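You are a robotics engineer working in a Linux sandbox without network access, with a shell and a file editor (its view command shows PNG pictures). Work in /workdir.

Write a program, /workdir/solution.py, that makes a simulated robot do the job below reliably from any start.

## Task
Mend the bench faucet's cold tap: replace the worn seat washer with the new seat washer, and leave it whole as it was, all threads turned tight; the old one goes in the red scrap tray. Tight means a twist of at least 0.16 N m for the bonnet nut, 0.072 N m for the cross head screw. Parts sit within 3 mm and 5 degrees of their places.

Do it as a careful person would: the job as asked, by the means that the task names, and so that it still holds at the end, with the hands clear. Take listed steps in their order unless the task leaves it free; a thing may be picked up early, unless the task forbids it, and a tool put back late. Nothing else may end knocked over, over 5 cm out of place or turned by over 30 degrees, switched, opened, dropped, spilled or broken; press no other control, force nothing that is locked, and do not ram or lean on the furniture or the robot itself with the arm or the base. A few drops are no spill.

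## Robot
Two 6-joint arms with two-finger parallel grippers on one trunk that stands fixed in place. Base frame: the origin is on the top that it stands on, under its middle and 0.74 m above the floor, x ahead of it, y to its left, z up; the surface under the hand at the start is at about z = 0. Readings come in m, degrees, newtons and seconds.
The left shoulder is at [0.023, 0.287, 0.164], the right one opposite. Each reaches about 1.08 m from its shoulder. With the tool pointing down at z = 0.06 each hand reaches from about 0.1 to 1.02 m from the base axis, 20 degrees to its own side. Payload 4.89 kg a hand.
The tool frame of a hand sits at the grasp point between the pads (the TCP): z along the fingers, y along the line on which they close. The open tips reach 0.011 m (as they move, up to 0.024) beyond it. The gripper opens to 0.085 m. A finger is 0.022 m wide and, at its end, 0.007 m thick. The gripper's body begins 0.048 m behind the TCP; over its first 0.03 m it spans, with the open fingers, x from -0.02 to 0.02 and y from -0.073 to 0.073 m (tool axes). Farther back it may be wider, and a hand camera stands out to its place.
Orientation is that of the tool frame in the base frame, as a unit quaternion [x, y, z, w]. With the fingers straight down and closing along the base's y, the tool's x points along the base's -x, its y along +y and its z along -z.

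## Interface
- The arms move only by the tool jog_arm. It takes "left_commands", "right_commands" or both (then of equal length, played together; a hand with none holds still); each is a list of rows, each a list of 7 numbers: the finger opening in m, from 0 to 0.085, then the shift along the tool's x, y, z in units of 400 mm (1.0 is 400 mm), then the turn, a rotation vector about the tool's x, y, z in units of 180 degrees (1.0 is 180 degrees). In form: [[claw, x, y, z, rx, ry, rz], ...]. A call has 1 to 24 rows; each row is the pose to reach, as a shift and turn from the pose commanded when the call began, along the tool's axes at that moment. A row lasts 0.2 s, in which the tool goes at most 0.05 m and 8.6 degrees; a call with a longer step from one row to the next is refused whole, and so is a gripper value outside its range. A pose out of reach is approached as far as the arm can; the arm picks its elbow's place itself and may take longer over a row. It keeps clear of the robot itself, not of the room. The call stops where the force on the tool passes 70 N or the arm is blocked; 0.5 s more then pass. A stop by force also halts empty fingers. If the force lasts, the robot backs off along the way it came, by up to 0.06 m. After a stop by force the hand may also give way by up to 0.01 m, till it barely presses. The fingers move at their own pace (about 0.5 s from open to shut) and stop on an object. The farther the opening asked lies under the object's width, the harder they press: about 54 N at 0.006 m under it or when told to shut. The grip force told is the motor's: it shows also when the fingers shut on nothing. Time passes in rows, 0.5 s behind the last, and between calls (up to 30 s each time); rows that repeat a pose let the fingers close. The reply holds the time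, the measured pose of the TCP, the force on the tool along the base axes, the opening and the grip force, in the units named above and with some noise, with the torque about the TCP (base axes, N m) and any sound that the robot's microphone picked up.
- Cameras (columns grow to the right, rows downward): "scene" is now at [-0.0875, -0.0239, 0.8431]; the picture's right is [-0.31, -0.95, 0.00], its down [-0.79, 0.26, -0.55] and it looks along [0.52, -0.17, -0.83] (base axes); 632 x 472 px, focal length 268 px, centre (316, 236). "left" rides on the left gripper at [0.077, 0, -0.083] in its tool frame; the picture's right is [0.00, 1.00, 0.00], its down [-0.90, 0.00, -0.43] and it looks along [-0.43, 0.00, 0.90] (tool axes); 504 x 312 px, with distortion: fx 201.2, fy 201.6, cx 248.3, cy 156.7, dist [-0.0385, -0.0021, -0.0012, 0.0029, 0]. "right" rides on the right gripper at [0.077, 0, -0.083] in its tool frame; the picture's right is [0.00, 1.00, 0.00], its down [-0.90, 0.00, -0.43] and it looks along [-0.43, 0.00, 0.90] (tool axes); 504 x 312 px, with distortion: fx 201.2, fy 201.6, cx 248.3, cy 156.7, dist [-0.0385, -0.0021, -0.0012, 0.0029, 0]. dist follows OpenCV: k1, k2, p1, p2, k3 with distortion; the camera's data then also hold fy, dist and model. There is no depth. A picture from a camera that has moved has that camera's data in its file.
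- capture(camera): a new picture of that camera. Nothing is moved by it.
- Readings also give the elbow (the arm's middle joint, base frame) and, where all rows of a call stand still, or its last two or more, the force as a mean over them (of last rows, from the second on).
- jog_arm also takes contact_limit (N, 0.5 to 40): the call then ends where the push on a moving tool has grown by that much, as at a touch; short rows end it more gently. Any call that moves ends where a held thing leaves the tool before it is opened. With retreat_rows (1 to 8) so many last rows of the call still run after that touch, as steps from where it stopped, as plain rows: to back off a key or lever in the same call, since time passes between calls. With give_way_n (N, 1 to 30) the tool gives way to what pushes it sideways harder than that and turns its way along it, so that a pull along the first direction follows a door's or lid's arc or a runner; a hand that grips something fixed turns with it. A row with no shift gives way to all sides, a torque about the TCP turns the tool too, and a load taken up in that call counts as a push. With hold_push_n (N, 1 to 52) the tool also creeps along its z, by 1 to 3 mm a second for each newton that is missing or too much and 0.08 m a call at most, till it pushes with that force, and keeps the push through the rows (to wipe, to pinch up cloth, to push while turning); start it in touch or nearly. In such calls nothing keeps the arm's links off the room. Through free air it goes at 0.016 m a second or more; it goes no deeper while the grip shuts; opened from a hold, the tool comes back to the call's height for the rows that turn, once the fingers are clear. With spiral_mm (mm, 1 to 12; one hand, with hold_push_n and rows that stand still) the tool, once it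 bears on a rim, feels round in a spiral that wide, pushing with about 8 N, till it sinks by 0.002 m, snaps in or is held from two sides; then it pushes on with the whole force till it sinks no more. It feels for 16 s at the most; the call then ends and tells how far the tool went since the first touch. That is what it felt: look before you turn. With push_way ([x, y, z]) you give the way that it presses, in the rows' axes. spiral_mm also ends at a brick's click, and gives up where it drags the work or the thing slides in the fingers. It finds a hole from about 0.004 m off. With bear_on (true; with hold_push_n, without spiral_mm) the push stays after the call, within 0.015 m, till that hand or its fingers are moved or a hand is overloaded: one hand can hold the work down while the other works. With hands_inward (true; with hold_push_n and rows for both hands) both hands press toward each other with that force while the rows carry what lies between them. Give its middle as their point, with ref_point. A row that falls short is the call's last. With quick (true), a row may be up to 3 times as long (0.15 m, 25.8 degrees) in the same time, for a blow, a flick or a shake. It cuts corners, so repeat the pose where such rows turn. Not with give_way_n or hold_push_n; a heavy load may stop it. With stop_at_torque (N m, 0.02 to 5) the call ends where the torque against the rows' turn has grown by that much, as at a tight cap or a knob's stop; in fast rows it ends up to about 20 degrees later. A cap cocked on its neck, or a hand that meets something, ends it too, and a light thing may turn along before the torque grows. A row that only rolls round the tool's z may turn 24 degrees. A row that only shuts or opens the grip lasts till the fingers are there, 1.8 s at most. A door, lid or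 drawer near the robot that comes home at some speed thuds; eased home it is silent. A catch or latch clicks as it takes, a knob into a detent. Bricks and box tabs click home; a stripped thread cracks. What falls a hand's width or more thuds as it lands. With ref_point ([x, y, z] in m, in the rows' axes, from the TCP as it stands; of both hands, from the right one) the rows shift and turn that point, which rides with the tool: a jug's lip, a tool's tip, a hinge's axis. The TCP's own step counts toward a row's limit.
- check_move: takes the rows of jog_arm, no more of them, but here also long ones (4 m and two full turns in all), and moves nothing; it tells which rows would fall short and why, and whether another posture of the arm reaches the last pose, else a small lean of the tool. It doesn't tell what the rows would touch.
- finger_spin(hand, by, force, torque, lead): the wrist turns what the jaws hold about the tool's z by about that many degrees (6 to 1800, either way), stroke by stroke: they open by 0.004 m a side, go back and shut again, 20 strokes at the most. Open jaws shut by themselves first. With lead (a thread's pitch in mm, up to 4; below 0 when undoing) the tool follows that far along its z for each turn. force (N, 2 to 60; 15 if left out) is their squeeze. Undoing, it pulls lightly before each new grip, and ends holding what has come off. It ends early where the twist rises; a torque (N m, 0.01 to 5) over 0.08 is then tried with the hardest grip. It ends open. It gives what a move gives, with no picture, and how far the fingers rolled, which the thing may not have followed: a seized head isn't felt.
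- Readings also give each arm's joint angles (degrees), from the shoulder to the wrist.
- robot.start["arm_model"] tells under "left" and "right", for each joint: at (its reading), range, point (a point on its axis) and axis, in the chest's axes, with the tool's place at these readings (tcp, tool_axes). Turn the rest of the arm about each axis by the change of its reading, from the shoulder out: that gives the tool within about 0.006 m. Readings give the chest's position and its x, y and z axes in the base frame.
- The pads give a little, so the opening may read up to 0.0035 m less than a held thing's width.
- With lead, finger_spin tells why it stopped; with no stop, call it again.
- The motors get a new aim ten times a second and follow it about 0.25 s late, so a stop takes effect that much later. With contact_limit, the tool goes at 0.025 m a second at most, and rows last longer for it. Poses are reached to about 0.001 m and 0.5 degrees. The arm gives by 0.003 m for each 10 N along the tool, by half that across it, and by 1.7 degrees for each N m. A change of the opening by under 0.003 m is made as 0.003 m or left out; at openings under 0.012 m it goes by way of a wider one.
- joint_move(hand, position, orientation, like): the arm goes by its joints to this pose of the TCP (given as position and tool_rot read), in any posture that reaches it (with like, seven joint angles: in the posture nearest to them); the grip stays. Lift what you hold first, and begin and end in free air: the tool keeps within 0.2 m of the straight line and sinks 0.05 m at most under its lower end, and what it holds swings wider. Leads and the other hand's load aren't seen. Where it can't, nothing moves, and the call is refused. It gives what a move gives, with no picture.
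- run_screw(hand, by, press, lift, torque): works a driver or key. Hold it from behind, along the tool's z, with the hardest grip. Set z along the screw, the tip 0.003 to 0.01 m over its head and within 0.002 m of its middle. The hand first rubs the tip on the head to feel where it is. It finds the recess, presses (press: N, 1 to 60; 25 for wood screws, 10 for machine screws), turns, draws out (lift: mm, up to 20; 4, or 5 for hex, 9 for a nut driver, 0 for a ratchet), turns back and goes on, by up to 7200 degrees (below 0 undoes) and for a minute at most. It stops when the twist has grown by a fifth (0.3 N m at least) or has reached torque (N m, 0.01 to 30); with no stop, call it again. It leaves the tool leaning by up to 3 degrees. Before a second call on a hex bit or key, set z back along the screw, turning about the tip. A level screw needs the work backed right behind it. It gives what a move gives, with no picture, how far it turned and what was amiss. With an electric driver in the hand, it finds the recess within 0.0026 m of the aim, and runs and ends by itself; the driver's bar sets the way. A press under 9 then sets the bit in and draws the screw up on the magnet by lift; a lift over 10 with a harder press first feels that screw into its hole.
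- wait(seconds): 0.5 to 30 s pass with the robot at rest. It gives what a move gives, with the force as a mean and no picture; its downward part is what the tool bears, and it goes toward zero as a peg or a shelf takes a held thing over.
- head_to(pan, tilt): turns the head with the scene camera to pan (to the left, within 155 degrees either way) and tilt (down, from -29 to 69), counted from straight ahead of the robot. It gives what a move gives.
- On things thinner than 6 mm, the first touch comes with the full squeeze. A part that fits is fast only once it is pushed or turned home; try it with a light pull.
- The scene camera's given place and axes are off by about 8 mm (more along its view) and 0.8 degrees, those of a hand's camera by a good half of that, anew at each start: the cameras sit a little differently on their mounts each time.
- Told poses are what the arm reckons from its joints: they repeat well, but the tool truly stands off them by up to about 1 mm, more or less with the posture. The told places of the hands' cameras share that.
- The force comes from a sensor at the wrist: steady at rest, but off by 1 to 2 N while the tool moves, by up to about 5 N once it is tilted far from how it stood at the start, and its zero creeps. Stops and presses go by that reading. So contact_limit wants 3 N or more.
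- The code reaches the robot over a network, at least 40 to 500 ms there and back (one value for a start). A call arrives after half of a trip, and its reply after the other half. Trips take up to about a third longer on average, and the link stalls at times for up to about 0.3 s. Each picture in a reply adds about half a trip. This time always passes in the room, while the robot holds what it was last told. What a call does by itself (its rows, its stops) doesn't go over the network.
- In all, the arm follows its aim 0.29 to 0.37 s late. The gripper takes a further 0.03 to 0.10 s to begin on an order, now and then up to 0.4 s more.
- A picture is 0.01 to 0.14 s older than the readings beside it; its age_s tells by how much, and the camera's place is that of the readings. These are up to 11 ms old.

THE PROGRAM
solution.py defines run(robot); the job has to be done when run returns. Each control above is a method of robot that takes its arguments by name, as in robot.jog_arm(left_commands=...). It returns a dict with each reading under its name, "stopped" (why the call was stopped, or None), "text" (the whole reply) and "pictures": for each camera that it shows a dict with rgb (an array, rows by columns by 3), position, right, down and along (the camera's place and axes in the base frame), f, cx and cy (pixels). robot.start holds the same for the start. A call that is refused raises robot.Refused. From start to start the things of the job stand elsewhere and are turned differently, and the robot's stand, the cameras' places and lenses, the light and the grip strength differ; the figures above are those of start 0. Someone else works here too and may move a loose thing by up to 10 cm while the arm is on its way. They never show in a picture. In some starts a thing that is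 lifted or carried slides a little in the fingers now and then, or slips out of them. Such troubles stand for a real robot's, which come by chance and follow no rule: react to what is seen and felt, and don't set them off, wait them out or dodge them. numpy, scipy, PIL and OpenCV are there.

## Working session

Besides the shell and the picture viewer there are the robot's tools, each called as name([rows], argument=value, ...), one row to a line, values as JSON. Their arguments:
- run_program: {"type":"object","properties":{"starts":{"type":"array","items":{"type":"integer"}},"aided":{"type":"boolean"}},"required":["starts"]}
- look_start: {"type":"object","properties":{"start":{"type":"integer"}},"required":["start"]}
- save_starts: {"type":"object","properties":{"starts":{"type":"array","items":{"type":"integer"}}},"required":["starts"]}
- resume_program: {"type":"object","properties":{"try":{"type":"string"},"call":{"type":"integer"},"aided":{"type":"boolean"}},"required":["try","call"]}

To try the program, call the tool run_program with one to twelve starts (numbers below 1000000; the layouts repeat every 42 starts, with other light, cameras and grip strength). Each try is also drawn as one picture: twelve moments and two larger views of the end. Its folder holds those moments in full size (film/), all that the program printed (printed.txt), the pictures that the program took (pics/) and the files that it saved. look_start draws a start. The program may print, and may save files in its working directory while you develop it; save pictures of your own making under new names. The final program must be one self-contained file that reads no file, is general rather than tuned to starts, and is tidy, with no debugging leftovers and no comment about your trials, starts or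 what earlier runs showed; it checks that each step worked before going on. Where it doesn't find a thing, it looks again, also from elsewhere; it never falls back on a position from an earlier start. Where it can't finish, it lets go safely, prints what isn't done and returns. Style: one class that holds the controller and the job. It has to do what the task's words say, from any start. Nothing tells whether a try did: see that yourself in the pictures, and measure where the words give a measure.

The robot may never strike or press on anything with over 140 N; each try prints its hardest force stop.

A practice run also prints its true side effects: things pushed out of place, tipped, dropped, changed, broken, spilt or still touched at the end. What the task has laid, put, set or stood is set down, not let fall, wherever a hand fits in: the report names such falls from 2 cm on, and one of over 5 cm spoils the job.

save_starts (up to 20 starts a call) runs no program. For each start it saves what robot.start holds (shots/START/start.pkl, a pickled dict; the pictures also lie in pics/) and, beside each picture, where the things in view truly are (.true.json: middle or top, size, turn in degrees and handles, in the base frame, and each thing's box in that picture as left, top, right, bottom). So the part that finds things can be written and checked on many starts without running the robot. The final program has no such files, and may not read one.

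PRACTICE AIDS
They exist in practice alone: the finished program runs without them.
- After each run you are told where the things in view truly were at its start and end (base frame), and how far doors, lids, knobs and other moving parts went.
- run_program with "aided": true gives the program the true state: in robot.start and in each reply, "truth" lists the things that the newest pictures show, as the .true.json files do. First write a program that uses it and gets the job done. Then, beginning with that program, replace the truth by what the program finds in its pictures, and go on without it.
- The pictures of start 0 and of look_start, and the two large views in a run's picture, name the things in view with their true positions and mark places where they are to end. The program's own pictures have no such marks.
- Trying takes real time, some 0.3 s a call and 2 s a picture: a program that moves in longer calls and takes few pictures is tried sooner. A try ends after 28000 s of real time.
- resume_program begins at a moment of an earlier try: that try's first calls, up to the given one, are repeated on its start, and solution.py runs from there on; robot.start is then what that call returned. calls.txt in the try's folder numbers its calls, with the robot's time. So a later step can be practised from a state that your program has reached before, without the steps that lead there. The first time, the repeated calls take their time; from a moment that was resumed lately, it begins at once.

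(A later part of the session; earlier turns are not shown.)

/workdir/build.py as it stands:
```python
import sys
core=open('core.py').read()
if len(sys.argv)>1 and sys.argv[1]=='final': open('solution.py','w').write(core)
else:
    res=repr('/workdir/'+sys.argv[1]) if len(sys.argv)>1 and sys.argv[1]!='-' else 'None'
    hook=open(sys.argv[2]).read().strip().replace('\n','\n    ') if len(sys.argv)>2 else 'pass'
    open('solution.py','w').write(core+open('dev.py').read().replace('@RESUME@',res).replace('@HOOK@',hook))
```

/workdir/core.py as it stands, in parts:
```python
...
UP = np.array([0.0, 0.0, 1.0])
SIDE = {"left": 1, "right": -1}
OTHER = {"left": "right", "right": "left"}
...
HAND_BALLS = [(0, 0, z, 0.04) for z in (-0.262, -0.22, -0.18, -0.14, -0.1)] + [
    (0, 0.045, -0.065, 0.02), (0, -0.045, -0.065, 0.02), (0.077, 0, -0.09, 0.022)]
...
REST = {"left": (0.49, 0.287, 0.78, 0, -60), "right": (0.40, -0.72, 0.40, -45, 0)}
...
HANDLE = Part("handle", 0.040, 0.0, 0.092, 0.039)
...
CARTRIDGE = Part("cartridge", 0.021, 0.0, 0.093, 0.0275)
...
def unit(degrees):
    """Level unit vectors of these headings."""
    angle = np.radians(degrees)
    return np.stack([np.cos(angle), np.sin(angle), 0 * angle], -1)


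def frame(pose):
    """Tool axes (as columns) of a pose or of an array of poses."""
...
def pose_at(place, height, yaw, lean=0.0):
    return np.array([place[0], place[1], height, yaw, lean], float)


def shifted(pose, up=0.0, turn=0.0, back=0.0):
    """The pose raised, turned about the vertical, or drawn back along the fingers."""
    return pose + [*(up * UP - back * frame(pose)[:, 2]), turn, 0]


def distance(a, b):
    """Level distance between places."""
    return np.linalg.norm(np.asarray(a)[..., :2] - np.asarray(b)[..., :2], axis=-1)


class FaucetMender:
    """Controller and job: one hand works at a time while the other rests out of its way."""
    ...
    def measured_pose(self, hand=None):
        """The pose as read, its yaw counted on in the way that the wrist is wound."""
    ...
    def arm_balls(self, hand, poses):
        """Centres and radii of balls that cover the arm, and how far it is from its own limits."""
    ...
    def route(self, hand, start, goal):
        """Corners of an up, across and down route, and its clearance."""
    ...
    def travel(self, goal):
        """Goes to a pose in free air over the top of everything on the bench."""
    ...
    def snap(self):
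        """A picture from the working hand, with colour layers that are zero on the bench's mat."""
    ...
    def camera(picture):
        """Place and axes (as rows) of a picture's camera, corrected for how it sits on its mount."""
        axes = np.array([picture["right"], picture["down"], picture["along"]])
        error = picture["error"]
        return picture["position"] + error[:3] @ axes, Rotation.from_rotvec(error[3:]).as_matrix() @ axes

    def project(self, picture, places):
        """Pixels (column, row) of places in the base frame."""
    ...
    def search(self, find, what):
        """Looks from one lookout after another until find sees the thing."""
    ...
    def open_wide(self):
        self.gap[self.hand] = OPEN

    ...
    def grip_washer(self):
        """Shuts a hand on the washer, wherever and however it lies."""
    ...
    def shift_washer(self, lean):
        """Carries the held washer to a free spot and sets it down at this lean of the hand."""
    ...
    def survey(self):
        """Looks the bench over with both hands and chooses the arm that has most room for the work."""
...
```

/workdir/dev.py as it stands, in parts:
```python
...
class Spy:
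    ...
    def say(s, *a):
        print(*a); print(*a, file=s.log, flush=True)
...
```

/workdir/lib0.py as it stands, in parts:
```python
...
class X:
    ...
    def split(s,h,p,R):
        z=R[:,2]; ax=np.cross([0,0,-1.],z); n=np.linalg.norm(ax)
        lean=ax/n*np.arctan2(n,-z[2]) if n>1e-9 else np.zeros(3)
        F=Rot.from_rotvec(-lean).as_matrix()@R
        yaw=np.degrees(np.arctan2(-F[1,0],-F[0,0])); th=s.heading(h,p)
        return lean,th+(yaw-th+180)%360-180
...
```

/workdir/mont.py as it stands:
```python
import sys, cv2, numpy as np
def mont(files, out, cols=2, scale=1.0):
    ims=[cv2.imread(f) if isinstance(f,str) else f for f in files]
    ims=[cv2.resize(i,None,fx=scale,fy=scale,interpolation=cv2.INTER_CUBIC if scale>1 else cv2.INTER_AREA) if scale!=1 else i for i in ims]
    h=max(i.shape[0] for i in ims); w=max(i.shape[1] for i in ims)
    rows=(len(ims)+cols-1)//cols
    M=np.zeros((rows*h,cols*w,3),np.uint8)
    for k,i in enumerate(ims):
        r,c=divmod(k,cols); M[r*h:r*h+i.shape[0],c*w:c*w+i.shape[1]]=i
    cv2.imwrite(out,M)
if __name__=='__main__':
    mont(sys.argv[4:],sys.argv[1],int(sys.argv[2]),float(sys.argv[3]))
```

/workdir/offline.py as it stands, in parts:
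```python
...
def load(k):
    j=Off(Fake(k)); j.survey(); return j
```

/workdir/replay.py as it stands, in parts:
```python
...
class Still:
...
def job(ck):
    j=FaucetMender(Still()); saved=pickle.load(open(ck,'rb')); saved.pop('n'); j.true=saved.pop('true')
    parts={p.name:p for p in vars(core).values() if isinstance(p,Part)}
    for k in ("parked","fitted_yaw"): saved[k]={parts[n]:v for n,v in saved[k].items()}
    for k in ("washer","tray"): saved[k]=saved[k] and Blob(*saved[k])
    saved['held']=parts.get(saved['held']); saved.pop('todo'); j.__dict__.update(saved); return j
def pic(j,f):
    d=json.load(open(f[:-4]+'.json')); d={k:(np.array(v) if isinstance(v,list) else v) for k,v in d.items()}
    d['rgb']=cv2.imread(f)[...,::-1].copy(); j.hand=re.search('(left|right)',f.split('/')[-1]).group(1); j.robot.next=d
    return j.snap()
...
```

```bash
cd /workdir && cat > reach.py <<'E'
import pickle,glob,re,collections
from replay import *
D=[d for f in glob.glob('runs/035_*/x_reach.pkl') for d in pickle.load(open(f,'rb'))]
j=FaucetMender(Still())
def parts(hand,poses):
    s=j; base, axes = s.base[hand], frame(poses)
    centres,radii,_=s.arm_balls(hand,poses)
    wrist = poses[:, :3] - 0.242 * axes[..., 2]
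    heading = s.heading(hand, wrist)
    ahead, inward = unit(heading), unit(heading - 90 * SIDE[hand])
    link = np.cross(axes[..., 2], unit(heading + 90)); link /= np.linalg.norm(link, axis=1, keepdims=True)
    fe = wrist - 0.0997 * link - 0.1333 * inward
    out, rise = np.sum((fe - base) * ahead, 1), fe[:, 2] - base[2]
    span = np.hypot(out, rise)
    few,last=7,len(HAND_BALLS)
    apart = np.linalg.norm(centres[:, :few, None] - centres[:, None, -last:], axis=-1)
    idle, idle_radii, _ = s.arm_balls(OTHER[hand], np.array([REST[OTHER[hand]]], float))
    return dict(upper=(apart - radii[:few, None] - radii[-last:]).min((1, 2)), base=(distance(centres[:, -last:], base) - radii[-last:]).min(1),
      span=span, wr=distance(wrist, base), rel=abs(poses[:,3]-heading), floor=(centres[...,2]-radii).min(1), mast=(distance(centres,(0,0))-radii).min(1),
      other=((np.linalg.norm(centres[:, :, None] - idle[0], axis=-1) - idle_radii).min(-1)-radii).min(1))
R=[]
for hand,poses,text in D:
    line=[l for l in text.split('\n') if 'short' in l or 'REFUSED' in l]
    if line and 'REFUSED' in line[0]: R.append((hand,poses,-1,line[0],0)); continue
    if not line: R.append((hand,poses,99,'ok',0)); continue
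    m=re.search(r'\(row (\d+): (.*?); short by ([\d.]+) m and ([\d.]+)',line[0])
    R.append((hand,poses,int(m.group(1))-1,m.group(2),float(m.group(3))))
if __name__=='__main__':
    print(collections.Counter((r[0],r[3][:60],r[2]<3) for r in R))
    rows=[]
    for hand,poses,k,why,by in R:
        if 3<=k<99:
            d=poses[k]-poses[k-1]; p=poses[k]-d*min(1,by/np.linalg.norm(d[:3]))
            f={a:b[0] for a,b in parts(hand,p[None]).items()}; rows.append((why,hand,p,f))
    pickle.dump(rows,open('v/bound.pkl','wb'))
    b=[r for r in rows if 'body' in r[0]]
    for key in ('span','upper','base','wr','mast','floor','other'):
        v=np.array([r[3][key] for r in b]); print(key,np.percentile(v,[0,1,5,10,25,50,75]).round(3))
E
python reach.py
```

```text
Counter({('right', "the arm would meet the robot's body", False): 936, ('left', "the arm would meet the robot's body", False): 873, ('left', 'the arm would meet the other arm', False): 175, ('right', 'the arm would meet the other arm', False): 86, ('right', 'joint 3 at its end (1 is at the shoulder)', False): 85, ('left', 'joint 3 at its end (1 is at the shoulder)', False): 48, ('left', 'joint 6 at its end (1 is at the shoulder)', True): 48, ('left', "the arm would meet the robot's body", True): 45, ('right', 'joint 6 at its end (1 is at the shoulder)', True): 43, ('right', "the arm would meet the robot's body", True): 32, ('left', 'ok', False): 6, ('right', 'ok', False): 6, ('right', "the arm can't take that pose from this posture", False): 5, ('left', "the arm can't take that pose from this posture", False): 3, ('right', 'the arm is stretched', False): 3, ('right', "the arm can't take that pose from this posture", True): 2, ('right', 'the arm would meet the other arm', True): 2, ('left', "the arm can't take that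 pose from this posture", True): 1, ('left', 'the arm is stretched', False): 1})
span [0.146 0.148 0.151 0.152 0.153 0.173 0.25 ]
upper [0.007 0.014 0.02  0.029 0.045 0.072 0.102]
base [0.048 0.077 0.091 0.102 0.126 0.153 0.184]
wr [0.14  0.152 0.176 0.191 0.218 0.242 0.262]
mast [-0.029 -0.013  0.013  0.065  0.135  0.186  0.213]
floor [0.03  0.041 0.054 0.061 0.071 0.087 0.104]
other [0.026 0.077 0.216 0.275 0.355 0.403 0.434]
```

```bash
cd /workdir && cat > t3.py <<'E'
from reach import *
rows=pickle.load(open('v/bound.pkl','rb'))
b=[r for r in rows if 'body' in r[0]]
import matplotlib
E
python - <<'E'
import pickle,numpy as np
from reach import *
rows=pickle.load(open('v/bound.pkl','rb'))
b=[r for r in rows if 'body' in r[0]]
sp=np.array([r[3]['span'] for r in b]); print(np.histogram(sp,[0.14,0.148,0.15,0.152,0.154,0.156,0.158,0.16,0.165,0.17,0.2,0.9]))
rest=[r for r in b if r[3]['span']>0.157]
print(len(rest))
for name,key,edges in (('mast','mast',np.arange(-0.03,0.1,0.01)),):
    print(np.histogram([r[3][key] for r in rest],edges))
r2=[r for r in rest if r[3]['mast']>0.05]
print(len(r2),np.histogram([r[3]['upper'] for r in r2],np.arange(0,0.12,0.005)))
print(np.histogram([r[3]['base'] for r in r2 if r[3]['upper']>0.05],np.arange(0.04,0.2,0.01)))
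for r in [r for r in r2 if r[3]['upper']>0.05][:25]: print(r[1],r[2].round(3),{k:round(v,3) for k,v in r[3].items()})
for w in ('other arm','joint 3'):
    q=[r for r in rows if w in r[0]]
    print(w,np.percentile([r[3]['other' if 'other' in w else 'span'] for r in q],[0,5,25,50,75,95,100]).round(3))
# inside points
ins={k:[] for k in ('span','upper','base','mast','other','rel','wr')}
for hand,poses,k,why,by in R:
    if k>=3:
        f=parts(hand,poses[2:min(k,len(poses))])
        for a in ins: ins[a]+=list(f[a])
for a in ins: print('inside',a,np.percentile(ins[a],[0,0.1,1,5,99.9,100]).round(3))
E
```

```text
(array([ 20,  56,  83, 480, 138,  26,  13,  34,  40, 158, 761]), array([0.14 , 0.148, 0.15 , 0.152, 0.154, 0.156, 0.158, 0.16 , 0.165, 0.17 , 0.2  , 0.9  ]))
1014
(array([ 2, 27, 20, 37, 22, 11, 13, 28, 15, 12, 25, 39]), array([-0.03, -0.02, -0.01,  0.  ,  0.01,  0.02,  0.03,  0.04,  0.05,  0.06,  0.07,  0.08,  0.09]))
854 (array([ 0,  5, 23, 58, 48, 54, 47, 57, 84, 82, 47, 39, 48, 49, 53, 58, 29, 20,  7,  7,  5,  7,  8]), array([0.   , 0.005, 0.01 , 0.015, 0.02 , 0.025, 0.03 , 0.035, 0.04 , 0.045, 0.05 , 0.055, 0.06 , 0.065, 0.07 , 0.075, 0.08 , 0.085, 0.09 , 0.095, 0.1  ,
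       0.105, 0.11 , 0.115]))
(array([ 2,  3,  5, 19, 34, 38, 59, 51, 56, 51, 37, 18, 10,  7,  1]), array([0.04, 0.05, 0.06, 0.07, 0.08, 0.09, 0.1 , 0.11, 0.12, 0.13, 0.14, 0.15, 0.16, 0.17, 0.18, 0.19]))
left [ 0.201  0.316  0.229 41.798 15.913] {'upper': np.float64(0.078), 'base': np.float64(0.117), 'span': np.float64(0.328), 'wr': np.float64(0.2), 'rel': np.float64(17.405), 'floor': np.float64(0.104), 'mast': np.float64(0.148), 'other': np.float64(0.449)}
left [ 0.171  0.33   0.235 26.167  8.406] {'upper': np.float64(0.069), 'base': np.float64(0.09), 'span': np.float64(0.325), 'wr': np.float64(0.161), 'rel': np.float64(2.005), 'floor': np.float64(0.104), 'mast': np.float64(0.132), 'other': np.float64(0.441)}
left [  0.147   0.343   0.046 -19.325  56.295] {'upper': np.float64(0.056), 'base': np.float64(0.124), 'span': np.float64(0.246), 'wr': np.float64(0.312), 'rel': np.float64(17.192), 'floor': np.float64(0.062), 'mast': np.float64(0.216), 'other': np.float64(0.453)}
left [ 0.209  0.43   0.199 54.252 59.998] {'upper': np.float64(0.078), 'base': np.float64(0.147), 'span': np.float64(0.346), 'wr': np.float64(0.325), 'rel': np.float64(3.444), 'floor': np.float64(0.104), 'mast': np.float64(0.221), 'other': np.float64(0.426)}
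left [ 0.186  0.354  0.236 -8.525 11.558] {'upper': np.float64(0.077), 'base': np.float64(0.068), 'span': np.float64(0.328), 'wr': np.float64(0.189), 'rel': np.float64(30.529), 'floor': np.float64(0.104), 'mast': np.float64(0.158), 'other': np.float64(0.463)}
left [  0.143   0.345   0.219 -23.975  45.997] {'upper': np.float64(0.073), 'base': np.float64(0.101), 'span': np.float64(0.342), 'wr': np.float64(0.283), 'rel': np.float64(21.06), 'floor': np.float64(0.104), 'mast': np.float64(0.213), 'other': np.float64(0.491)}
left [  0.093   0.3     0.042 -94.267  45.574] {'upper': np.float64(0.081), 'base': np.float64(0.112), 'span': np.float64(0.215), 'wr': np.float64(0.293), 'rel': np.float64(35.277), 'floor': np.float64(0.067), 'mast': np.float64(0.099), 'other': np.float64(0.358)}
left [  0.262   0.423   0.247 -84.786   0.   ] {'upper': np.float64(0.113), 'base': np.float64(0.137), 'span': np.float64(0.329), 'wr': np.float64(0.202), 'rel': np.float64(126.876), 'floor': np.float64(0.104), 'mast': np.float64(0.062), 'other': np.float64(0.351)}
left [  0.146   0.365   0.233 -60.536  41.058] {'upper': np.float64(0.087), 'base': np.float64(0.081), 'span': np.float64(0.333), 'wr': np.float64(0.254), 'rel': np.float64(42.641), 'floor': np.float64(0.104), 'mast': np.float64(0.218), 'other': np.float64(0.43)}
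left [  0.091   0.304   0.124 -90.913  41.908] {'upper': np.float64(0.052), 'base': np.float64(0.101), 'span': np.float64(0.258), 'wr': np.float64(0.279), 'rel': np.float64(35.325), 'floor': np.float64(0.104), 'mast': np.float64(0.117), 'other': np.float64(0.359)}
left [  0.202   0.443   0.111 -68.894  47.086] {'upper': np.float64(0.088), 'base': np.float64(0.103), 'span': np.float64(0.193), 'wr': np.float64(0.25), 'rel': np.float64(66.478), 'floor': np.float64(0.104), 'mast': np.float64(0.212), 'other': np.float64(0.497)}
left [  0.239   0.361   0.209 -59.102   0.   ] {'upper': np.float64(0.061), 'base': np.float64(0.117), 'span': np.float64(0.289), 'wr': np.float64(0.188), 'rel': np.float64(85.935), 'floor': np.float64(0.104), 'mast': np.float64(0.138), 'other': np.float64(0.442)}
left [   0.161    0.264    0.196 -138.747    0.   ] {'upper': np.float64(0.062), 'base': np.float64(0.122), 'span': np.float64(0.275), 'wr': np.float64(0.186), 'rel': np.float64(127.401), 'floor': np.float64(0.104), 'mast': np.float64(0.215), 'other': np.float64(0.47)}
left [  0.096   0.28    0.089  37.097 -25.872] {'upper': np.float64(0.053), 'base': np.float64(0.102), 'span': np.float64(0.164), 'wr': np.float64(0.209), 'rel': np.float64(100.985), 'floor': np.float64(0.104), 'mast': np.float64(0.172), 'other': np.float64(0.459)}
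left [  0.178   0.394   0.221 -54.977  29.683] {'upper': np.float64(0.083), 'base': np.float64(0.084), 'span': np.float64(0.308), 'wr': np.float64(0.225), 'rel': np.float64(57.793), 'floor': np.float64(0.104), 'mast': np.float64(0.208), 'other': np.float64(0.499)}
left [ 0.167  0.282  0.168 58.799 -8.74 ] {'upper': np.float64(0.051), 'base': np.float64(0.118), 'span': np.float64(0.242), 'wr': np.float64(0.191), 'rel': np.float64(77.111), 'floor': np.float64(0.104), 'mast': np.float64(0.216), 'other': np.float64(0.456)}
left [   0.213    0.382    0.111 -102.971   34.096] {'upper': np.float64(0.081), 'base': np.float64(0.099), 'span': np.float64(0.162), 'wr': np.float64(0.21), 'rel': np.float64(88.108), 'floor': np.float64(0.104), 'mast': np.float64(0.216), 'other': np.float64(0.459)}
left [  0.158   0.27    0.183 129.734  -2.593] {'upper': np.float64(0.052), 'base': np.float64(0.144), 'span': np.float64(0.267), 'wr': np.float64(0.19), 'rel': np.float64(141.716), 'floor': np.float64(0.104), 'mast': np.float64(0.215), 'other': np.float64(0.454)}
left [   0.141    0.29     0.033 -119.98    45.055] {'upper': np.float64(0.111), 'base': np.float64(0.128), 'span': np.float64(0.179), 'wr': np.float64(0.278), 'rel': np.float64(57.718), 'floor': np.float64(0.058), 'mast': np.float64(0.099), 'other': np.float64(0.382)}
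left [  0.172   0.344   0.196 -92.796  26.526] {'upper': np.float64(0.074), 'base': np.float64(0.101), 'span': np.float64(0.272), 'wr': np.float64(0.213), 'rel': np.float64(71.633), 'floor': np.float64(0.104), 'mast': np.float64(0.22), 'other': np.float64(0.437)}
left [  0.189   0.313   0.241 -71.977   0.   ] {'upper': np.float64(0.074), 'base': np.float64(0.088), 'span': np.float64(0.319), 'wr': np.float64(0.167), 'rel': np.float64(85.042), 'floor': np.float64(0.104), 'mast': np.float64(0.187), 'other': np.float64(0.492)}
left [   0.206    0.287    0.187 -136.709   -7.75 ] {'upper': np.float64(0.064), 'base': np.float64(0.133), 'span': np.float64(0.279), 'wr': np.float64(0.202), 'rel': np.float64(144.806), 'floor': np.float64(0.104), 'mast': np.float64(0.198), 'other': np.float64(0.497)}
left [  0.116   0.31    0.185 -88.19   26.844] {'upper': np.float64(0.055), 'base': np.float64(0.077), 'span': np.float64(0.283), 'wr': np.float64(0.227), 'rel': np.float64(49.315), 'floor': np.float64(0.104), 'mast': np.float64(0.186), 'other': np.float64(0.406)}
left [   0.102    0.273    0.092 -150.542   23.797] {'upper': np.float64(0.057), 'base': np.float64(0.101), 'span': np.float64(0.158), 'wr': np.float64(0.2), 'rel': np.float64(89.898), 'floor': np.float64(0.104), 'mast': np.float64(0.181), 'other': np.float64(0.465)}
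left [  0.112   0.331   0.232 -75.959  23.084] {'upper': np.float64(0.07), 'base': np.float64(0.048), 'span': np.float64(0.32), 'wr': np.float64(0.196), 'rel': np.float64(51.106), 'floor': np.float64(0.104), 'mast': np.float64(0.224), 'other': np.float64(0.436)}
other arm [-0.021 -0.007  0.011  0.019  0.026  0.035  0.076]
joint 3 [0.817 0.817 0.818 0.818 0.819 0.82  0.821]
inside span [0.146 0.15  0.156 0.172 0.815 0.821]
inside upper [0.008 0.018 0.038 0.067 0.392 0.394]
inside base [0.056 0.08  0.107 0.142 0.853 0.882]
inside mast [-0.032 -0.013  0.013  0.052  0.333  0.378]
inside other [-0.015  0.006  0.033  0.087  0.536  0.575]
inside rel [  0.002   0.111   1.058   5.531 168.075 171.224]
inside wr [0.132 0.153 0.192 0.232 0.907 0.922]
```

```bash
cd /workdir && cat > t3.py <<'E'
from reach import *
rows=pickle.load(open('v/bound.pkl','rb'))
b=[r for r in rows if 'body' in r[0]]
def geom(hand,poses):
    s=j; base, axes = s.base[hand], frame(poses)
    wrist = poses[:, :3] - 0.242 * axes[..., 2]
    heading = s.heading(hand, wrist)
    ahead, inward = unit(heading), unit(heading - 90 * SIDE[hand])
    link = np.cross(axes[..., 2], unit(heading + 90)); link /= np.linalg.norm(link, axis=1, keepdims=True)
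    fe = wrist - 0.0997 * link - 0.1333 * inward
    out, rise = np.sum((fe - base) * ahead, 1), fe[:, 2] - base[2]
    span = np.hypot(out, rise)
    slope = np.arctan2(rise, out) + np.arccos(np.clip((span ** 2 + 0.0268) / (0.85 * span), -1, 1))
    elbow = base + 0.425 * (np.cos(slope)[:, None] * ahead + np.sin(slope)[:, None] * UP)
    return dict(base=base+0*wrist,axes=axes,wrist=wrist,inward=inward,fe=fe,elbow=elbow,span=span,tcp=poses[:,:3])
def cat(items):
    G=[geom(h,p) for h,p in items]; return {k:np.concatenate([g[k] for g in G]) for k in G[0]}
B=cat([(r[1],r[2][None]) for r in b])
I=cat([(h,p[max(2,k-3):k]) for h,p,k,why,by in R if 3<=k<99])
def seg(p,a,b):
    t=np.clip(((p-a)*(b-a)).sum(-1)/((b-a)**2).sum(-1),0,1); return np.linalg.norm(p-a-t[...,None]*(b-a),axis=-1)
names=['w-262','w-22','w-18','w-14','w-10','body+','body-','cam','f+','f-','tcp']
def pairs(G,x=None):
    balls=np.array([(0,0,z) for z in (-0.262,-0.22,-0.18,-0.14,-0.1)]+[(0,.045,-.065),(0,-.045,-.065),(.077,0,-.09),(0,.05,-.01),(0,-.05,-.01),(0,0,0)])
    P=G['tcp'][:,None]+np.einsum('nij,bj->nbi',G['axes'],balls)
    e=lambda v:v[:,None]
    up=seg(P,e(G['base']+0.138*G['inward']),e(G['elbow']+0.138*G['inward']))
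    sh=seg(P,e(G['base']+0.04*G['inward']),e(G['base']+0.16*G['inward']))
    ba=seg(P,e(G['base']*[1,1,0]),e(G['base']+0.02*UP))
    fo=seg(P,e(G['elbow']),e(G['fe']))
    return dict(up=up,sh=sh,ba=ba,fo=fo)
if __name__=='__main__':
    PB,PI=pairs(B),pairs(I)
    for k in PB:
        print(k); 
        for i,n in enumerate(names):
            lim=np.percentile(PI[k][:,i],0.15)
            print('  %6s inside min %.3f p.15 %.3f  boundary pts under lim+4mm: %d'%(n,PI[k][:,i].min(),lim,((PB[k][:,i]<lim+0.004)&(B['span']>0.157)).sum()))
E
python t3.py
```

```text
up
   w-262 inside min 0.195 p.15 0.213  boundary pts under lim+4mm: 5
    w-22 inside min 0.168 p.15 0.190  boundary pts under lim+4mm: 9
    w-18 inside min 0.149 p.15 0.170  boundary pts under lim+4mm: 30
    w-14 inside min 0.140 p.15 0.153  boundary pts under lim+4mm: 35
    w-10 inside min 0.138 p.15 0.143  boundary pts under lim+4mm: 43
   body+ inside min 0.109 p.15 0.116  boundary pts under lim+4mm: 62
   body- inside min 0.109 p.15 0.118  boundary pts under lim+4mm: 70
     cam inside min 0.096 p.15 0.099  boundary pts under lim+4mm: 99
      f+ inside min 0.093 p.15 0.099  boundary pts under lim+4mm: 47
      f- inside min 0.094 p.15 0.101  boundary pts under lim+4mm: 86
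     tcp inside min 0.083 p.15 0.096  boundary pts under lim+4mm: 20
sh
   w-262 inside min 0.194 p.15 0.218  boundary pts under lim+4mm: 7
    w-22 inside min 0.168 p.15 0.190  boundary pts under lim+4mm: 9
    w-18 inside min 0.145 p.15 0.168  boundary pts under lim+4mm: 25
    w-14 inside min 0.130 p.15 0.151  boundary pts under lim+4mm: 36
    w-10 inside min 0.127 p.15 0.139  boundary pts under lim+4mm: 36
   body+ inside min 0.098 p.15 0.108  boundary pts under lim+4mm: 33
   body- inside min 0.095 p.15 0.109  boundary pts under lim+4mm: 32
     cam inside min 0.084 p.15 0.088  boundary pts under lim+4mm: 41
      f+ inside min 0.082 p.15 0.091  boundary pts under lim+4mm: 36
      f- inside min 0.082 p.15 0.091  boundary pts under lim+4mm: 41
     tcp inside min 0.079 p.15 0.098  boundary pts under lim+4mm: 30
ba
   w-262 inside min 0.216 p.15 0.242  boundary pts under lim+4mm: 9
    w-22 inside min 0.216 p.15 0.228  boundary pts under lim+4mm: 30
    w-18 inside min 0.201 p.15 0.207  boundary pts under lim+4mm: 24
    w-14 inside min 0.180 p.15 0.188  boundary pts under lim+4mm: 25
    w-10 inside min 0.163 p.15 0.172  boundary pts under lim+4mm: 39
   body+ inside min 0.116 p.15 0.131  boundary pts under lim+4mm: 20
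   body- inside min 0.122 p.15 0.130  boundary pts under lim+4mm: 23
     cam inside min 0.099 p.15 0.108  boundary pts under lim+4mm: 21
      f+ inside min 0.092 p.15 0.102  boundary pts under lim+4mm: 26
      f- inside min 0.086 p.15 0.102  boundary pts under lim+4mm: 18
     tcp inside min 0.096 p.15 0.112  boundary pts under lim+4mm: 51
fo
   w-262 inside min 0.153 p.15 0.154  boundary pts under lim+4mm: 17
    w-22 inside min 0.147 p.15 0.153  boundary pts under lim+4mm: 28
    w-18 inside min 0.132 p.15 0.134  boundary pts under lim+4mm: 4
    w-14 inside min 0.122 p.15 0.125  boundary pts under lim+4mm: 3
    w-10 inside min 0.124 p.15 0.129  boundary pts under lim+4mm: 3
   body+ inside min 0.117 p.15 0.134  boundary pts under lim+4mm: 1
   body- inside min 0.099 p.15 0.107  boundary pts under lim+4mm: 3
     cam inside min 0.077 p.15 0.079  boundary pts under lim+4mm: 6
      f+ inside min 0.155 p.15 0.171  boundary pts under lim+4mm: 1
      f- inside min 0.138 p.15 0.145  boundary pts under lim+4mm: 3
     tcp inside min 0.176 p.15 0.182  boundary pts under lim+4mm: 3
```

```bash
cd /workdir && grep -h "snap *$\|snap STOP" runs/034_start20/x_log.txt runs/034_start3/x_log.txt | grep -v capture | cut -c1-170; grep -h "~moved" runs/031_start4/x_log.txt | head -3; grep -h "~held.*cap" runs/034_start24/x_log.txt; python - <<'E'
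import pickle
d=pickle.load(open('/workdir/runs/034_start20/x_ck526.pkl','rb'))
for k,v in d['true'].items(): print(k,{a:b for a,b in v.items() if a in('size','yaw','tilt','centre','foot_top_z')})
E
cat > hook2.py <<'E'
job.open_wide()
for part, pose in job.parked.items():
    for up, lean in ((0.06, 0), (0.16, 0)):
        job.travel(shifted(pose, up=up)); job.snap()
job.fitted_yaw[CARTRIDGE] += 22
job.fitted_yaw[HANDLE] -= 17
job.todo[:] = job.todo[:4]
E
python build.py runs/034_start20/x_ck272.pkl hook2.py
```

```text
327  628.5 r   403.0  -181.1  157.1   93.8   0.2 F -10.3  -3.3  44.3 Tz  0.01 g  0.0 35N press_home<refit snap 
340  693.7 r   223.3  -230.9  157.6   51.7  -0.1 F -11.8  -4.6  47.4 Tz  0.01 g  0.0 30N press_home<refit snap 
   ~held 102 blue button cap [-0.2 -0.6 22.3] tilt 0 
   ~held 525 blue button cap [-0.9 -0.5 21.9] tilt 0 
bench faucet {'centre': [0.371, -0.133, 0.077], 'size': [0.25, 0.188, 0.155], 'yaw': -86.0, 'tilt': 0, 'foot_top_z': [0.0, 0.155]}
fluted cold handle {'centre': [0.403, -0.182, 0.116], 'size': [0.04, 0.04, 0.048], 'yaw': -87.0, 'tilt': 0, 'foot_top_z': [0.092, 0.14]}
blue button cap {'centre': [0.403, -0.182, 0.144], 'size': [0.022, 0.022, 0.014], 'yaw': -87.0, 'tilt': 0, 'foot_top_z': [0.137, 0.15]}
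short cross screwdriver {'centre': [0.41, 0.143, 0.086], 'size': [0.03, 0.027, 0.137], 'yaw': -92.0, 'tilt': 2, 'foot_top_z': [0.016, 0.155]}
faucet leaflet {'centre': [0.632, -0.15, 0.133], 'size': [0.42, 0.193, 0.265], 'yaw': -90.0, 'tilt': 0, 'foot_top_z': [0.0, 0.265]}
red shop towel {'centre': [0.323, -0.724, 0.018]}
faucet parts board {'centre': [0.349, 0.164, 0.03], 'size': [0.24, 0.3, 0.059], 'yaw': -92.0, 'tilt': 0, 'foot_top_z': [0.0, 0.059]}
red scrap tray {'centre': [0.329, -0.427, 0.011], 'size': [0.14, 0.1, 0.022], 'yaw': -99.0, 'tilt': 0, 'foot_top_z': [0.0, 0.022]}
new seat washer {'centre': [0.403, -0.181, 0.096], 'size': [0.014, 0.014, 0.011], 'yaw': 175.0, 'tilt': 180, 'foot_top_z': [0.09, 0.101]}
cold stem cartridge {'centre': [0.461, -0.38, 0.021], 'size': [0.021, 0.021, 0.041], 'yaw': -86.0, 'tilt': 0, 'foot_top_z': [0.0, 0.041]}
cross head screw {'centre': [0.403, -0.182, 0.138], 'size': [0.009, 0.009, 0.015], 'yaw': -167.0, 'tilt': 0, 'foot_top_z': [0.131, 0.146]}
worn seat washer {'centre': [0.328, -0.425, 0.01], 'size': [0.014, 0.014, 0.011], 'yaw': 150.0, 'tilt': 0, 'foot_top_z': [0.004, 0.015]}
bonnet nut {'centre': [0.403, -0.182, 0.099], 'size': [0.028, 0.032, 0.026], 'yaw': 77.0, 'tilt': 0, 'foot_top_z': [0.086, 0.113]}
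```

resume_program(try="034_start20", call=272, aided=true)

```text
start 20: the program ran to its end; ended at 812 s after 167 calls; force stops 0; side effects: none; picture: runs/036_start20/film.png
truly, at the start (base frame, m): bench faucet middle [0.371, -0.133, 0.077], turned -86.0 degrees; fluted cold handle middle [0.404, -0.181, 0.116], turned -86.0 degrees; blue button cap middle [0.404, -0.181, 0.144], turned -86.0 degrees; scrap top [0.329, -0.427, 0.004], turned -99.0 degrees; short cross screwdriver middle [0.41, 0.143, 0.086], turned -92.0 degrees; faucet leaflet middle [0.632, -0.15, 0.133], turned -90.0 degrees; red shop towel middle [0.323, -0.724, 0.018], its own corners [[0.279, -0.715, 0.001], [0.244, -0.782, 0.015], [0.362, -0.872, 0.003], [0.341, -0.597, 0.001]], 33% lying open; faucet parts board middle [0.349, 0.164, 0.03], turned -92.0 degrees
truly, at the end (base frame, m): bench faucet middle [0.371, -0.133, 0.077], turned -86.0 degrees; fluted cold handle middle [0.403, -0.181, 0.116], turned -103.0 degrees; blue button cap middle [0.4, -0.341, 0.007], turned -86.0 degrees; cross head screw middle [0.403, -0.182, 0.138], turned 176.0 degrees; scrap top [0.329, -0.427, 0.004], turned -99.0 degrees; faucet leaflet middle [0.632, -0.15, 0.133], turned -90.0 degrees; red scrap tray middle [0.329, -0.427, 0.011], turned -99.0 degrees; short cross screwdriver middle [0.411, 0.142, 0.086], turned -92.0 degrees; faucet parts board middle [0.349, 0.164, 0.03], turned -92.0 degrees
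   standing new washer -1.4
== call 328 t 619 done: fit the new washer 
   standing cartridge -0.5
== call 349 t 656 done: fit the cartridge 
   standing bonnet nut -0.6
== call 415 t 771 done: fit and tighten the bonnet nut worker right tap-true [-58.4 198.9]
   standing handle 0.0
== call 439 t 812 done: fit the handle 
The cold tap has its new washer and is whole again.
```

```bash
cd /workdir && grep -h "snap *$\|snap STOP" runs/036_start20/x_log.txt | grep -v capture | cut -c1-170; python - <<'E'
import pickle,glob
d=pickle.load(open('/workdir/runs/036_start20/x_ck439.pkl','rb'))
for k,v in d['true'].items(): print(k,{a:b for a,b in v.items() if a in('yaw','tilt','centre')})
from mont import mont
fs=sorted(glob.glob('runs/036_start20/pics/*right.png')); print(fs)
mont(fs[-8:],'v/m.png',2,1.0)
E
```

```text
347  652.6 r   403.4  -181.2  157.3  115.6   0.1 F  -9.4  -3.0  43.1 Tz  0.00 g  0.0 35N press_home<refit snap 
bench faucet {'centre': [0.371, -0.133, 0.077], 'yaw': -86.0, 'tilt': 0}
fluted cold handle {'centre': [0.403, -0.181, 0.116], 'yaw': -103.0, 'tilt': 0}
blue button cap {'centre': [0.4, -0.341, 0.007], 'yaw': -86.0, 'tilt': 0}
short cross screwdriver {'centre': [0.411, 0.142, 0.086], 'yaw': -92.0, 'tilt': 3}
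faucet leaflet {'centre': [0.632, -0.15, 0.133], 'yaw': -90.0, 'tilt': 0}
red shop towel {'centre': [0.323, -0.724, 0.018]}
faucet parts board {'centre': [0.349, 0.164, 0.03], 'yaw': -92.0, 'tilt': 0}
red scrap tray {'centre': [0.329, -0.427, 0.011], 'yaw': -99.0, 'tilt': 0}
new seat washer {'centre': [0.403, -0.182, 0.096], 'yaw': 134.0, 'tilt': 180}
cold stem cartridge {'centre': [0.461, -0.38, 0.021], 'yaw': -86.0, 'tilt': 0}
cross head screw {'centre': [0.403, -0.182, 0.138], 'yaw': 176.0, 'tilt': 0}
worn seat washer {'centre': [0.328, -0.425, 0.01], 'yaw': 150.0, 'tilt': 0}
bonnet nut {'centre': [0.403, -0.182, 0.099], 'yaw': 61.0, 'tilt': 0}
['runs/036_start20/pics/323_right.png', 'runs/036_start20/pics/325_right.png', 'runs/036_start20/pics/329_right.png', 'runs/036_start20/pics/331_right.png', 'runs/036_start20/pics/335_right.png', 'runs/036_start20/pics/337_right.png', 'runs/036_start20/pics/341_right.png', 'runs/036_start20/pics/343_right.png', 'runs/036_start20/pics/348_right.png']
```

View /workdir/v/m.png

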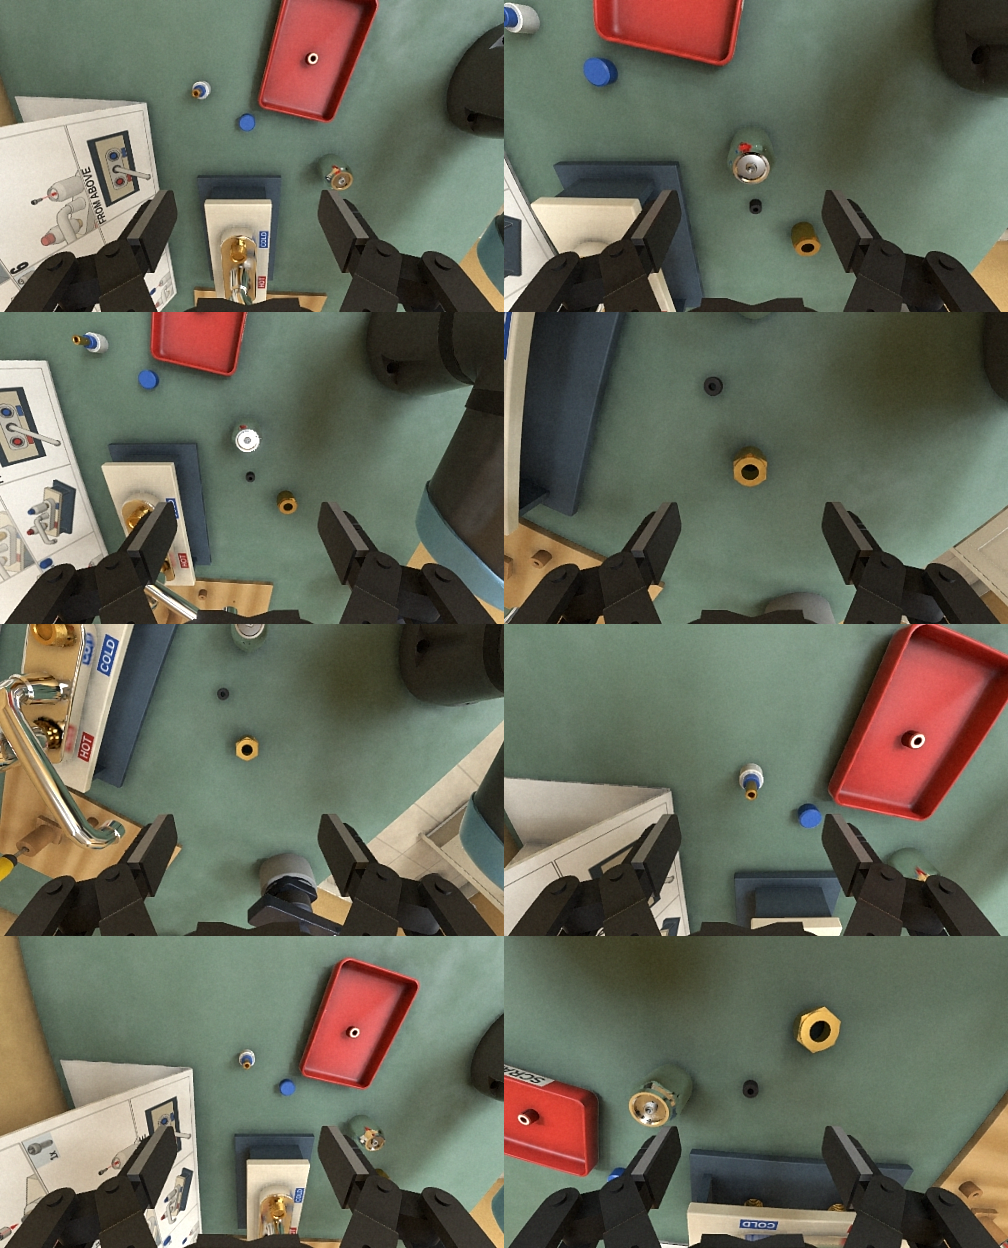

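```bash
cd /workdir && python - <<'E'
import glob,json
from replay import *
from mont import mont
def crops(run,ck,name,n=4):
    j=job(ck); out=[]
    c=np.array(j.true[name]['centre'])
    for f in sorted(glob.glob(run+'/pics/*t.png')):
        try: p=pic(j,f)
        except Exception as e: continue
        d=np.linalg.norm(j.camera(p)[0]-c); px=j.project(p,c)
        if 30<px[0]<470 and 30<px[1]<200 and d<0.25: out.append((d,f,px))
    ims=[]
    for d,f,px in sorted(out,key=lambda t:t[0])[:n]:
        im=cv2.imread(f); x,y=px.astype(int); k=im[y-22:y+22,x-22:x+22].astype(np.float32)
        k=np.clip((k/255)**0.55*300,0,255).astype(np.uint8)
        ims.append(cv2.resize(k,(264,264),interpolation=cv2.INTER_CUBIC)); print(f,round(d,3),j.true[name]['tilt'])
    return ims
ims=crops('runs/036_start20','runs/034_start20/x_ck272.pkl','new seat washer')+crops('runs/034_start3','runs/034_start3/x_ck282.pkl','new seat washer')+crops('runs/034_start15','runs/034_start15/x_ck23.pkl','new seat washer')
mont(ims,'v/m.png',4)
E
```

```text
runs/036_start20/pics/335_right.png 0.175 180
runs/036_start20/pics/348_right.png 0.182 180
runs/034_start3/pics/334_right.png 0.182 0
runs/034_start3/pics/072_right.png 0.182 0
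runs/034_start3/pics/057_right.png 0.183 0
runs/034_start15/pics/032_left.png 0.171 0
runs/034_start15/pics/044_left.png 0.175 0
runs/034_start15/pics/056_left.png 0.187 0
```

View /workdir/v/m.png

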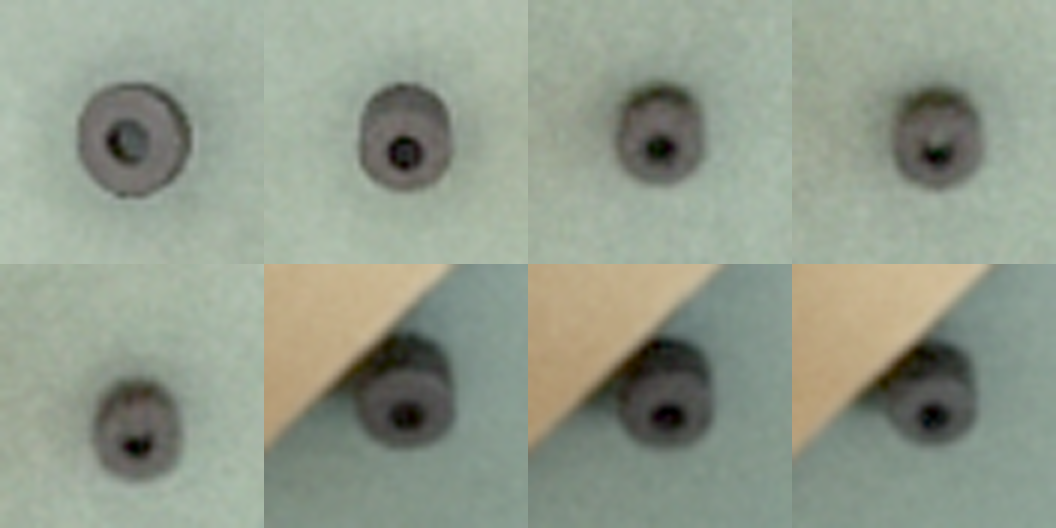

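```bash
cd /workdir && cat > hook3.py <<'E'
job.survey(); job.grip_washer(); job.shift_washer(job.measured_pose()[4])
job.open_wide(); job.travel(pose_at(job.washer.centre, 0.12, job.pose[3])); job.snap()
w = spy.true["new seat washer"]; c = np.array(w["centre"]); spy.say(w)
for yaw in job.heading(job.hand, c) + np.array([-135, -90, -45, 0, 45, 90, 135]):
    for lean, d in ((-30, 0.045),):
        p = pose_at(c - d * unit(yaw) * -1 * -1 * -1, 0.036, yaw, lean)
        cam = p[:3] + frame(p) @ [0.077, 0, -0.083]; along = frame(p) @ [-0.43, 0, 0.9]
        p[:2] += c[:2] - (cam[:2] + along[:2] / np.linalg.norm(along[:2]) * 0.04)
        if job.route(job.hand, job.pose, p)[0] > 0.02:
            try: job.travel(p); job.snap(); spy.say("look", p, spy.n)
            except RuntimeError as e: spy.say(e)
pickle.dump(c, open("x_c.pkl", "wb"))
l = np.array(spy.true["faucet leaflet"]["centre"])
for dy in (-0.1, 0.1):
    job.travel(pose_at(l + [-0.15, dy, 0], 0.24, 0, -25)); job.snap()
return
E
python build.py - hook3.py
```

```text
(no output)
```

run_program(starts=[24,20,2], aided=true)

```text
start 24: the program ran to its end; ended at 142 s after 72 calls; force stops 0; side effects: none; picture: runs/037_start24/film.png
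truly, at the start (base frame, m): bench faucet middle [0.305, -0.181, 0.077], turned -81.0 degrees; fluted cold handle middle [0.342, -0.226, 0.116], turned -81.0 degrees; blue button cap middle [0.342, -0.226, 0.144], turned -81.0 degrees; scrap top [0.304, -0.472, 0.004], turned -96.0 degrees; short cross screwdriver middle [0.394, 0.147, 0.086], turned -101.0 degrees; faucet leaflet middle [0.625, -0.16, 0.133], turned -90.0 degrees; red shop towel middle [0.323, -0.724, 0.018], its own corners [[0.279, -0.715, 0.001], [0.244, -0.782, 0.015], [0.362, -0.872, 0.003], [0.341, -0.597, 0.001]], 33% lying open
truly, at the end (base frame, m): bench faucet middle [0.305, -0.181, 0.077], turned -81.0 degrees; new seat washer middle [0.378, -0.384, 0.007], turned -10.0 degrees; fluted cold handle middle [0.342, -0.226, 0.116], turned -81.0 degrees; blue button cap middle [0.342, -0.226, 0.144], turned -81.0 degrees; scrap top [0.304, -0.472, 0.004], turned -96.0 degrees; faucet leaflet middle [0.625, -0.16, 0.133], turned -90.0 degrees; short cross screwdriver middle [0.394, 0.147, 0.086], turned -101.0 degrees; faucet parts board middle [0.338, 0.178, 0.03], turned -101.0 degrees
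{'name': 'new seat washer', 'centre': [0.378, -0.384, 0.007], 'size': [0.014, 0.014, 0.011], 'yaw': -10.0, 'tilt': 90, 'foot_top_z': [-0.001, 0.016]}
look [   0.3172   -0.4148    0.036  -153.1564  -30.    ] 44
look [   0.3568   -0.4488    0.036  -108.1564  -30.    ] 48
look [  0.4088  -0.4448   0.036  -63.1564 -30.    ] 52
look [  0.4428  -0.4052   0.036  -18.1564 -30.    ] 56
   !! 59 right hand out of reach, approached as far as the arm can: row 5 (row 5: the arm would meet the robot's body; short by 0.003 m and 0.0 degrees)
the right arm fell short of its aim
look [  0.3992  -0.3192   0.036   71.8436 -30.    ] 63
look [  0.3472  -0.3232   0.036  116.8436 -30.    ] 67

start 20: the program ran to its end; ended at 103 s after 64 calls; force stops 0; side effects: none; picture: runs/037_start20/film.png
truly, at the start (base frame, m): bench faucet middle [0.371, -0.133, 0.077], turned -86.0 degrees; fluted cold handle middle [0.404, -0.181, 0.116], turned -86.0 degrees; blue button cap middle [0.404, -0.181, 0.144], turned -86.0 degrees; scrap top [0.329, -0.427, 0.004], turned -99.0 degrees; short cross screwdriver middle [0.41, 0.143, 0.086], turned -92.0 degrees; faucet leaflet middle [0.632, -0.15, 0.133], turned -90.0 degrees; red shop towel middle [0.323, -0.724, 0.018], its own corners [[0.279, -0.715, 0.001], [0.244, -0.782, 0.015], [0.362, -0.872, 0.003], [0.341, -0.597, 0.001]], 33% lying open; faucet parts board middle [0.349, 0.164, 0.03], turned -92.0 degrees
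truly, at the end (base frame, m): bench faucet middle [0.371, -0.133, 0.077], turned -86.0 degrees; new seat washer middle [0.26, -0.21, 0.006], turned 52.0 degrees; fluted cold handle middle [0.404, -0.181, 0.116], turned -86.0 degrees; blue button cap middle [0.404, -0.181, 0.144], turned -86.0 degrees; scrap top [0.329, -0.427, 0.004], turned -99.0 degrees; faucet leaflet middle [0.632, -0.15, 0.133], turned -90.0 degrees; short cross screwdriver middle [0.41, 0.143, 0.086], turned -92.0 degrees; faucet parts board middle [0.349, 0.164, 0.03], turned -92.0 degrees
{'name': 'new seat washer', 'centre': [0.26, -0.21, 0.006], 'size': [0.014, 0.014, 0.011], 'yaw': 52.0, 'tilt': 180, 'foot_top_z': [0.0, 0.011]}
look [   0.2301   -0.2713    0.036  -115.9677  -30.    ] 43
look [  0.2822  -0.2745   0.036  -70.9677 -30.    ] 47
look [  0.3213  -0.2399   0.036  -25.9677 -30.    ] 51
look [  0.2378  -0.1455   0.036  109.0323 -30.    ] 55
look [  0.1987  -0.1801   0.036  154.0323 -30.    ] 59

start 2: the program ran to its end; ended at 97 s after 59 calls; force stops 0; side effects: none; picture: runs/037_start2/film.png
truly, at the start (base frame, m): bench faucet middle [0.28, -0.101, 0.077], turned -89.0 degrees; fluted cold handle middle [0.31, -0.152, 0.116], turned -89.0 degrees; blue button cap middle [0.31, -0.152, 0.144], turned -89.0 degrees; scrap top [0.329, -0.403, 0.004], turned -112.0 degrees; faucet leaflet middle [0.621, -0.181, 0.133], turned -88.0 degrees; short cross screwdriver middle [0.352, 0.21, 0.086], turned -99.0 degrees; red shop towel middle [0.323, -0.674, 0.018], its own corners [[0.279, -0.665, 0.001], [0.243, -0.732, 0.015], [0.362, -0.822, 0.003], [0.341, -0.547, 0.001]], 33% lying open; red scrap tray middle [0.329, -0.403, 0.011], turned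 -112.0 degrees
truly, at the end (base frame, m): bench faucet middle [0.28, -0.101, 0.077], turned -89.0 degrees; new seat washer middle [0.169, -0.191, 0.006], turned -121.0 degrees; fluted cold handle middle [0.31, -0.152, 0.116], turned -89.0 degrees; blue button cap middle [0.31, -0.152, 0.144], turned -89.0 degrees; scrap top [0.329, -0.403, 0.004], turned -112.0 degrees; faucet leaflet middle [0.621, -0.181, 0.133], turned -88.0 degrees; short cross screwdriver middle [0.352, 0.21, 0.086], turned -99.0 degrees; red scrap tray middle [0.329, -0.403, 0.011], turned -112.0 degrees; faucet parts board middle [0.294, 0.239, 0.03], turned -99.0 degrees
{'name': 'new seat washer', 'centre': [0.169, -0.191, 0.006], 'size': [0.014, 0.014, 0.011], 'yaw': -121.0, 'tilt': 0, 'foot_top_z': [0.0, 0.011]}
look [   0.1546   -0.2577    0.036  -102.1619  -30.    ] 44
look [  0.206   -0.2483   0.036  -57.1619 -30.    ] 48
look [  0.1023  -0.1766   0.036  167.8381 -30.    ] 53
```

```bash
cd /workdir && python - <<'E'
import glob,json,pickle
from replay import *
from mont import mont
j=job('runs/034_start20/x_ck272.pkl'); j.camera_error={}
ims=[]
for s,n in ((24,6),(20,3),(2,3)):
    run='runs/037_start%d'%s; c=pickle.load(open(run+'/x_c.pkl','rb')); k=0
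    for f in sorted(glob.glob(run+'/pics/*t.png')):
        p=pic(j,f); d=np.linalg.norm(j.camera(p)[0]-c); px=j.project(p,c)
        if d<0.08 and k<n:
            k+=1
            im=cv2.copyMakeBorder(cv2.imread(f),60,60,60,60,0); x,y=px.astype(int)+60; q=im[y-45:y+45,x-45:x+45].astype(np.float32)
            ims.append(cv2.resize(np.clip((q/255)**0.55*300,0,255).astype(np.uint8),(200,200),interpolation=cv2.INTER_CUBIC))
mont(ims,'v/m.png',6)
fs=sorted(glob.glob('runs/037_start20/pics/*t.png'))[-2:]
mont(fs,'v/m2.png',2,1.4)
E
```

```text
(no output)
```

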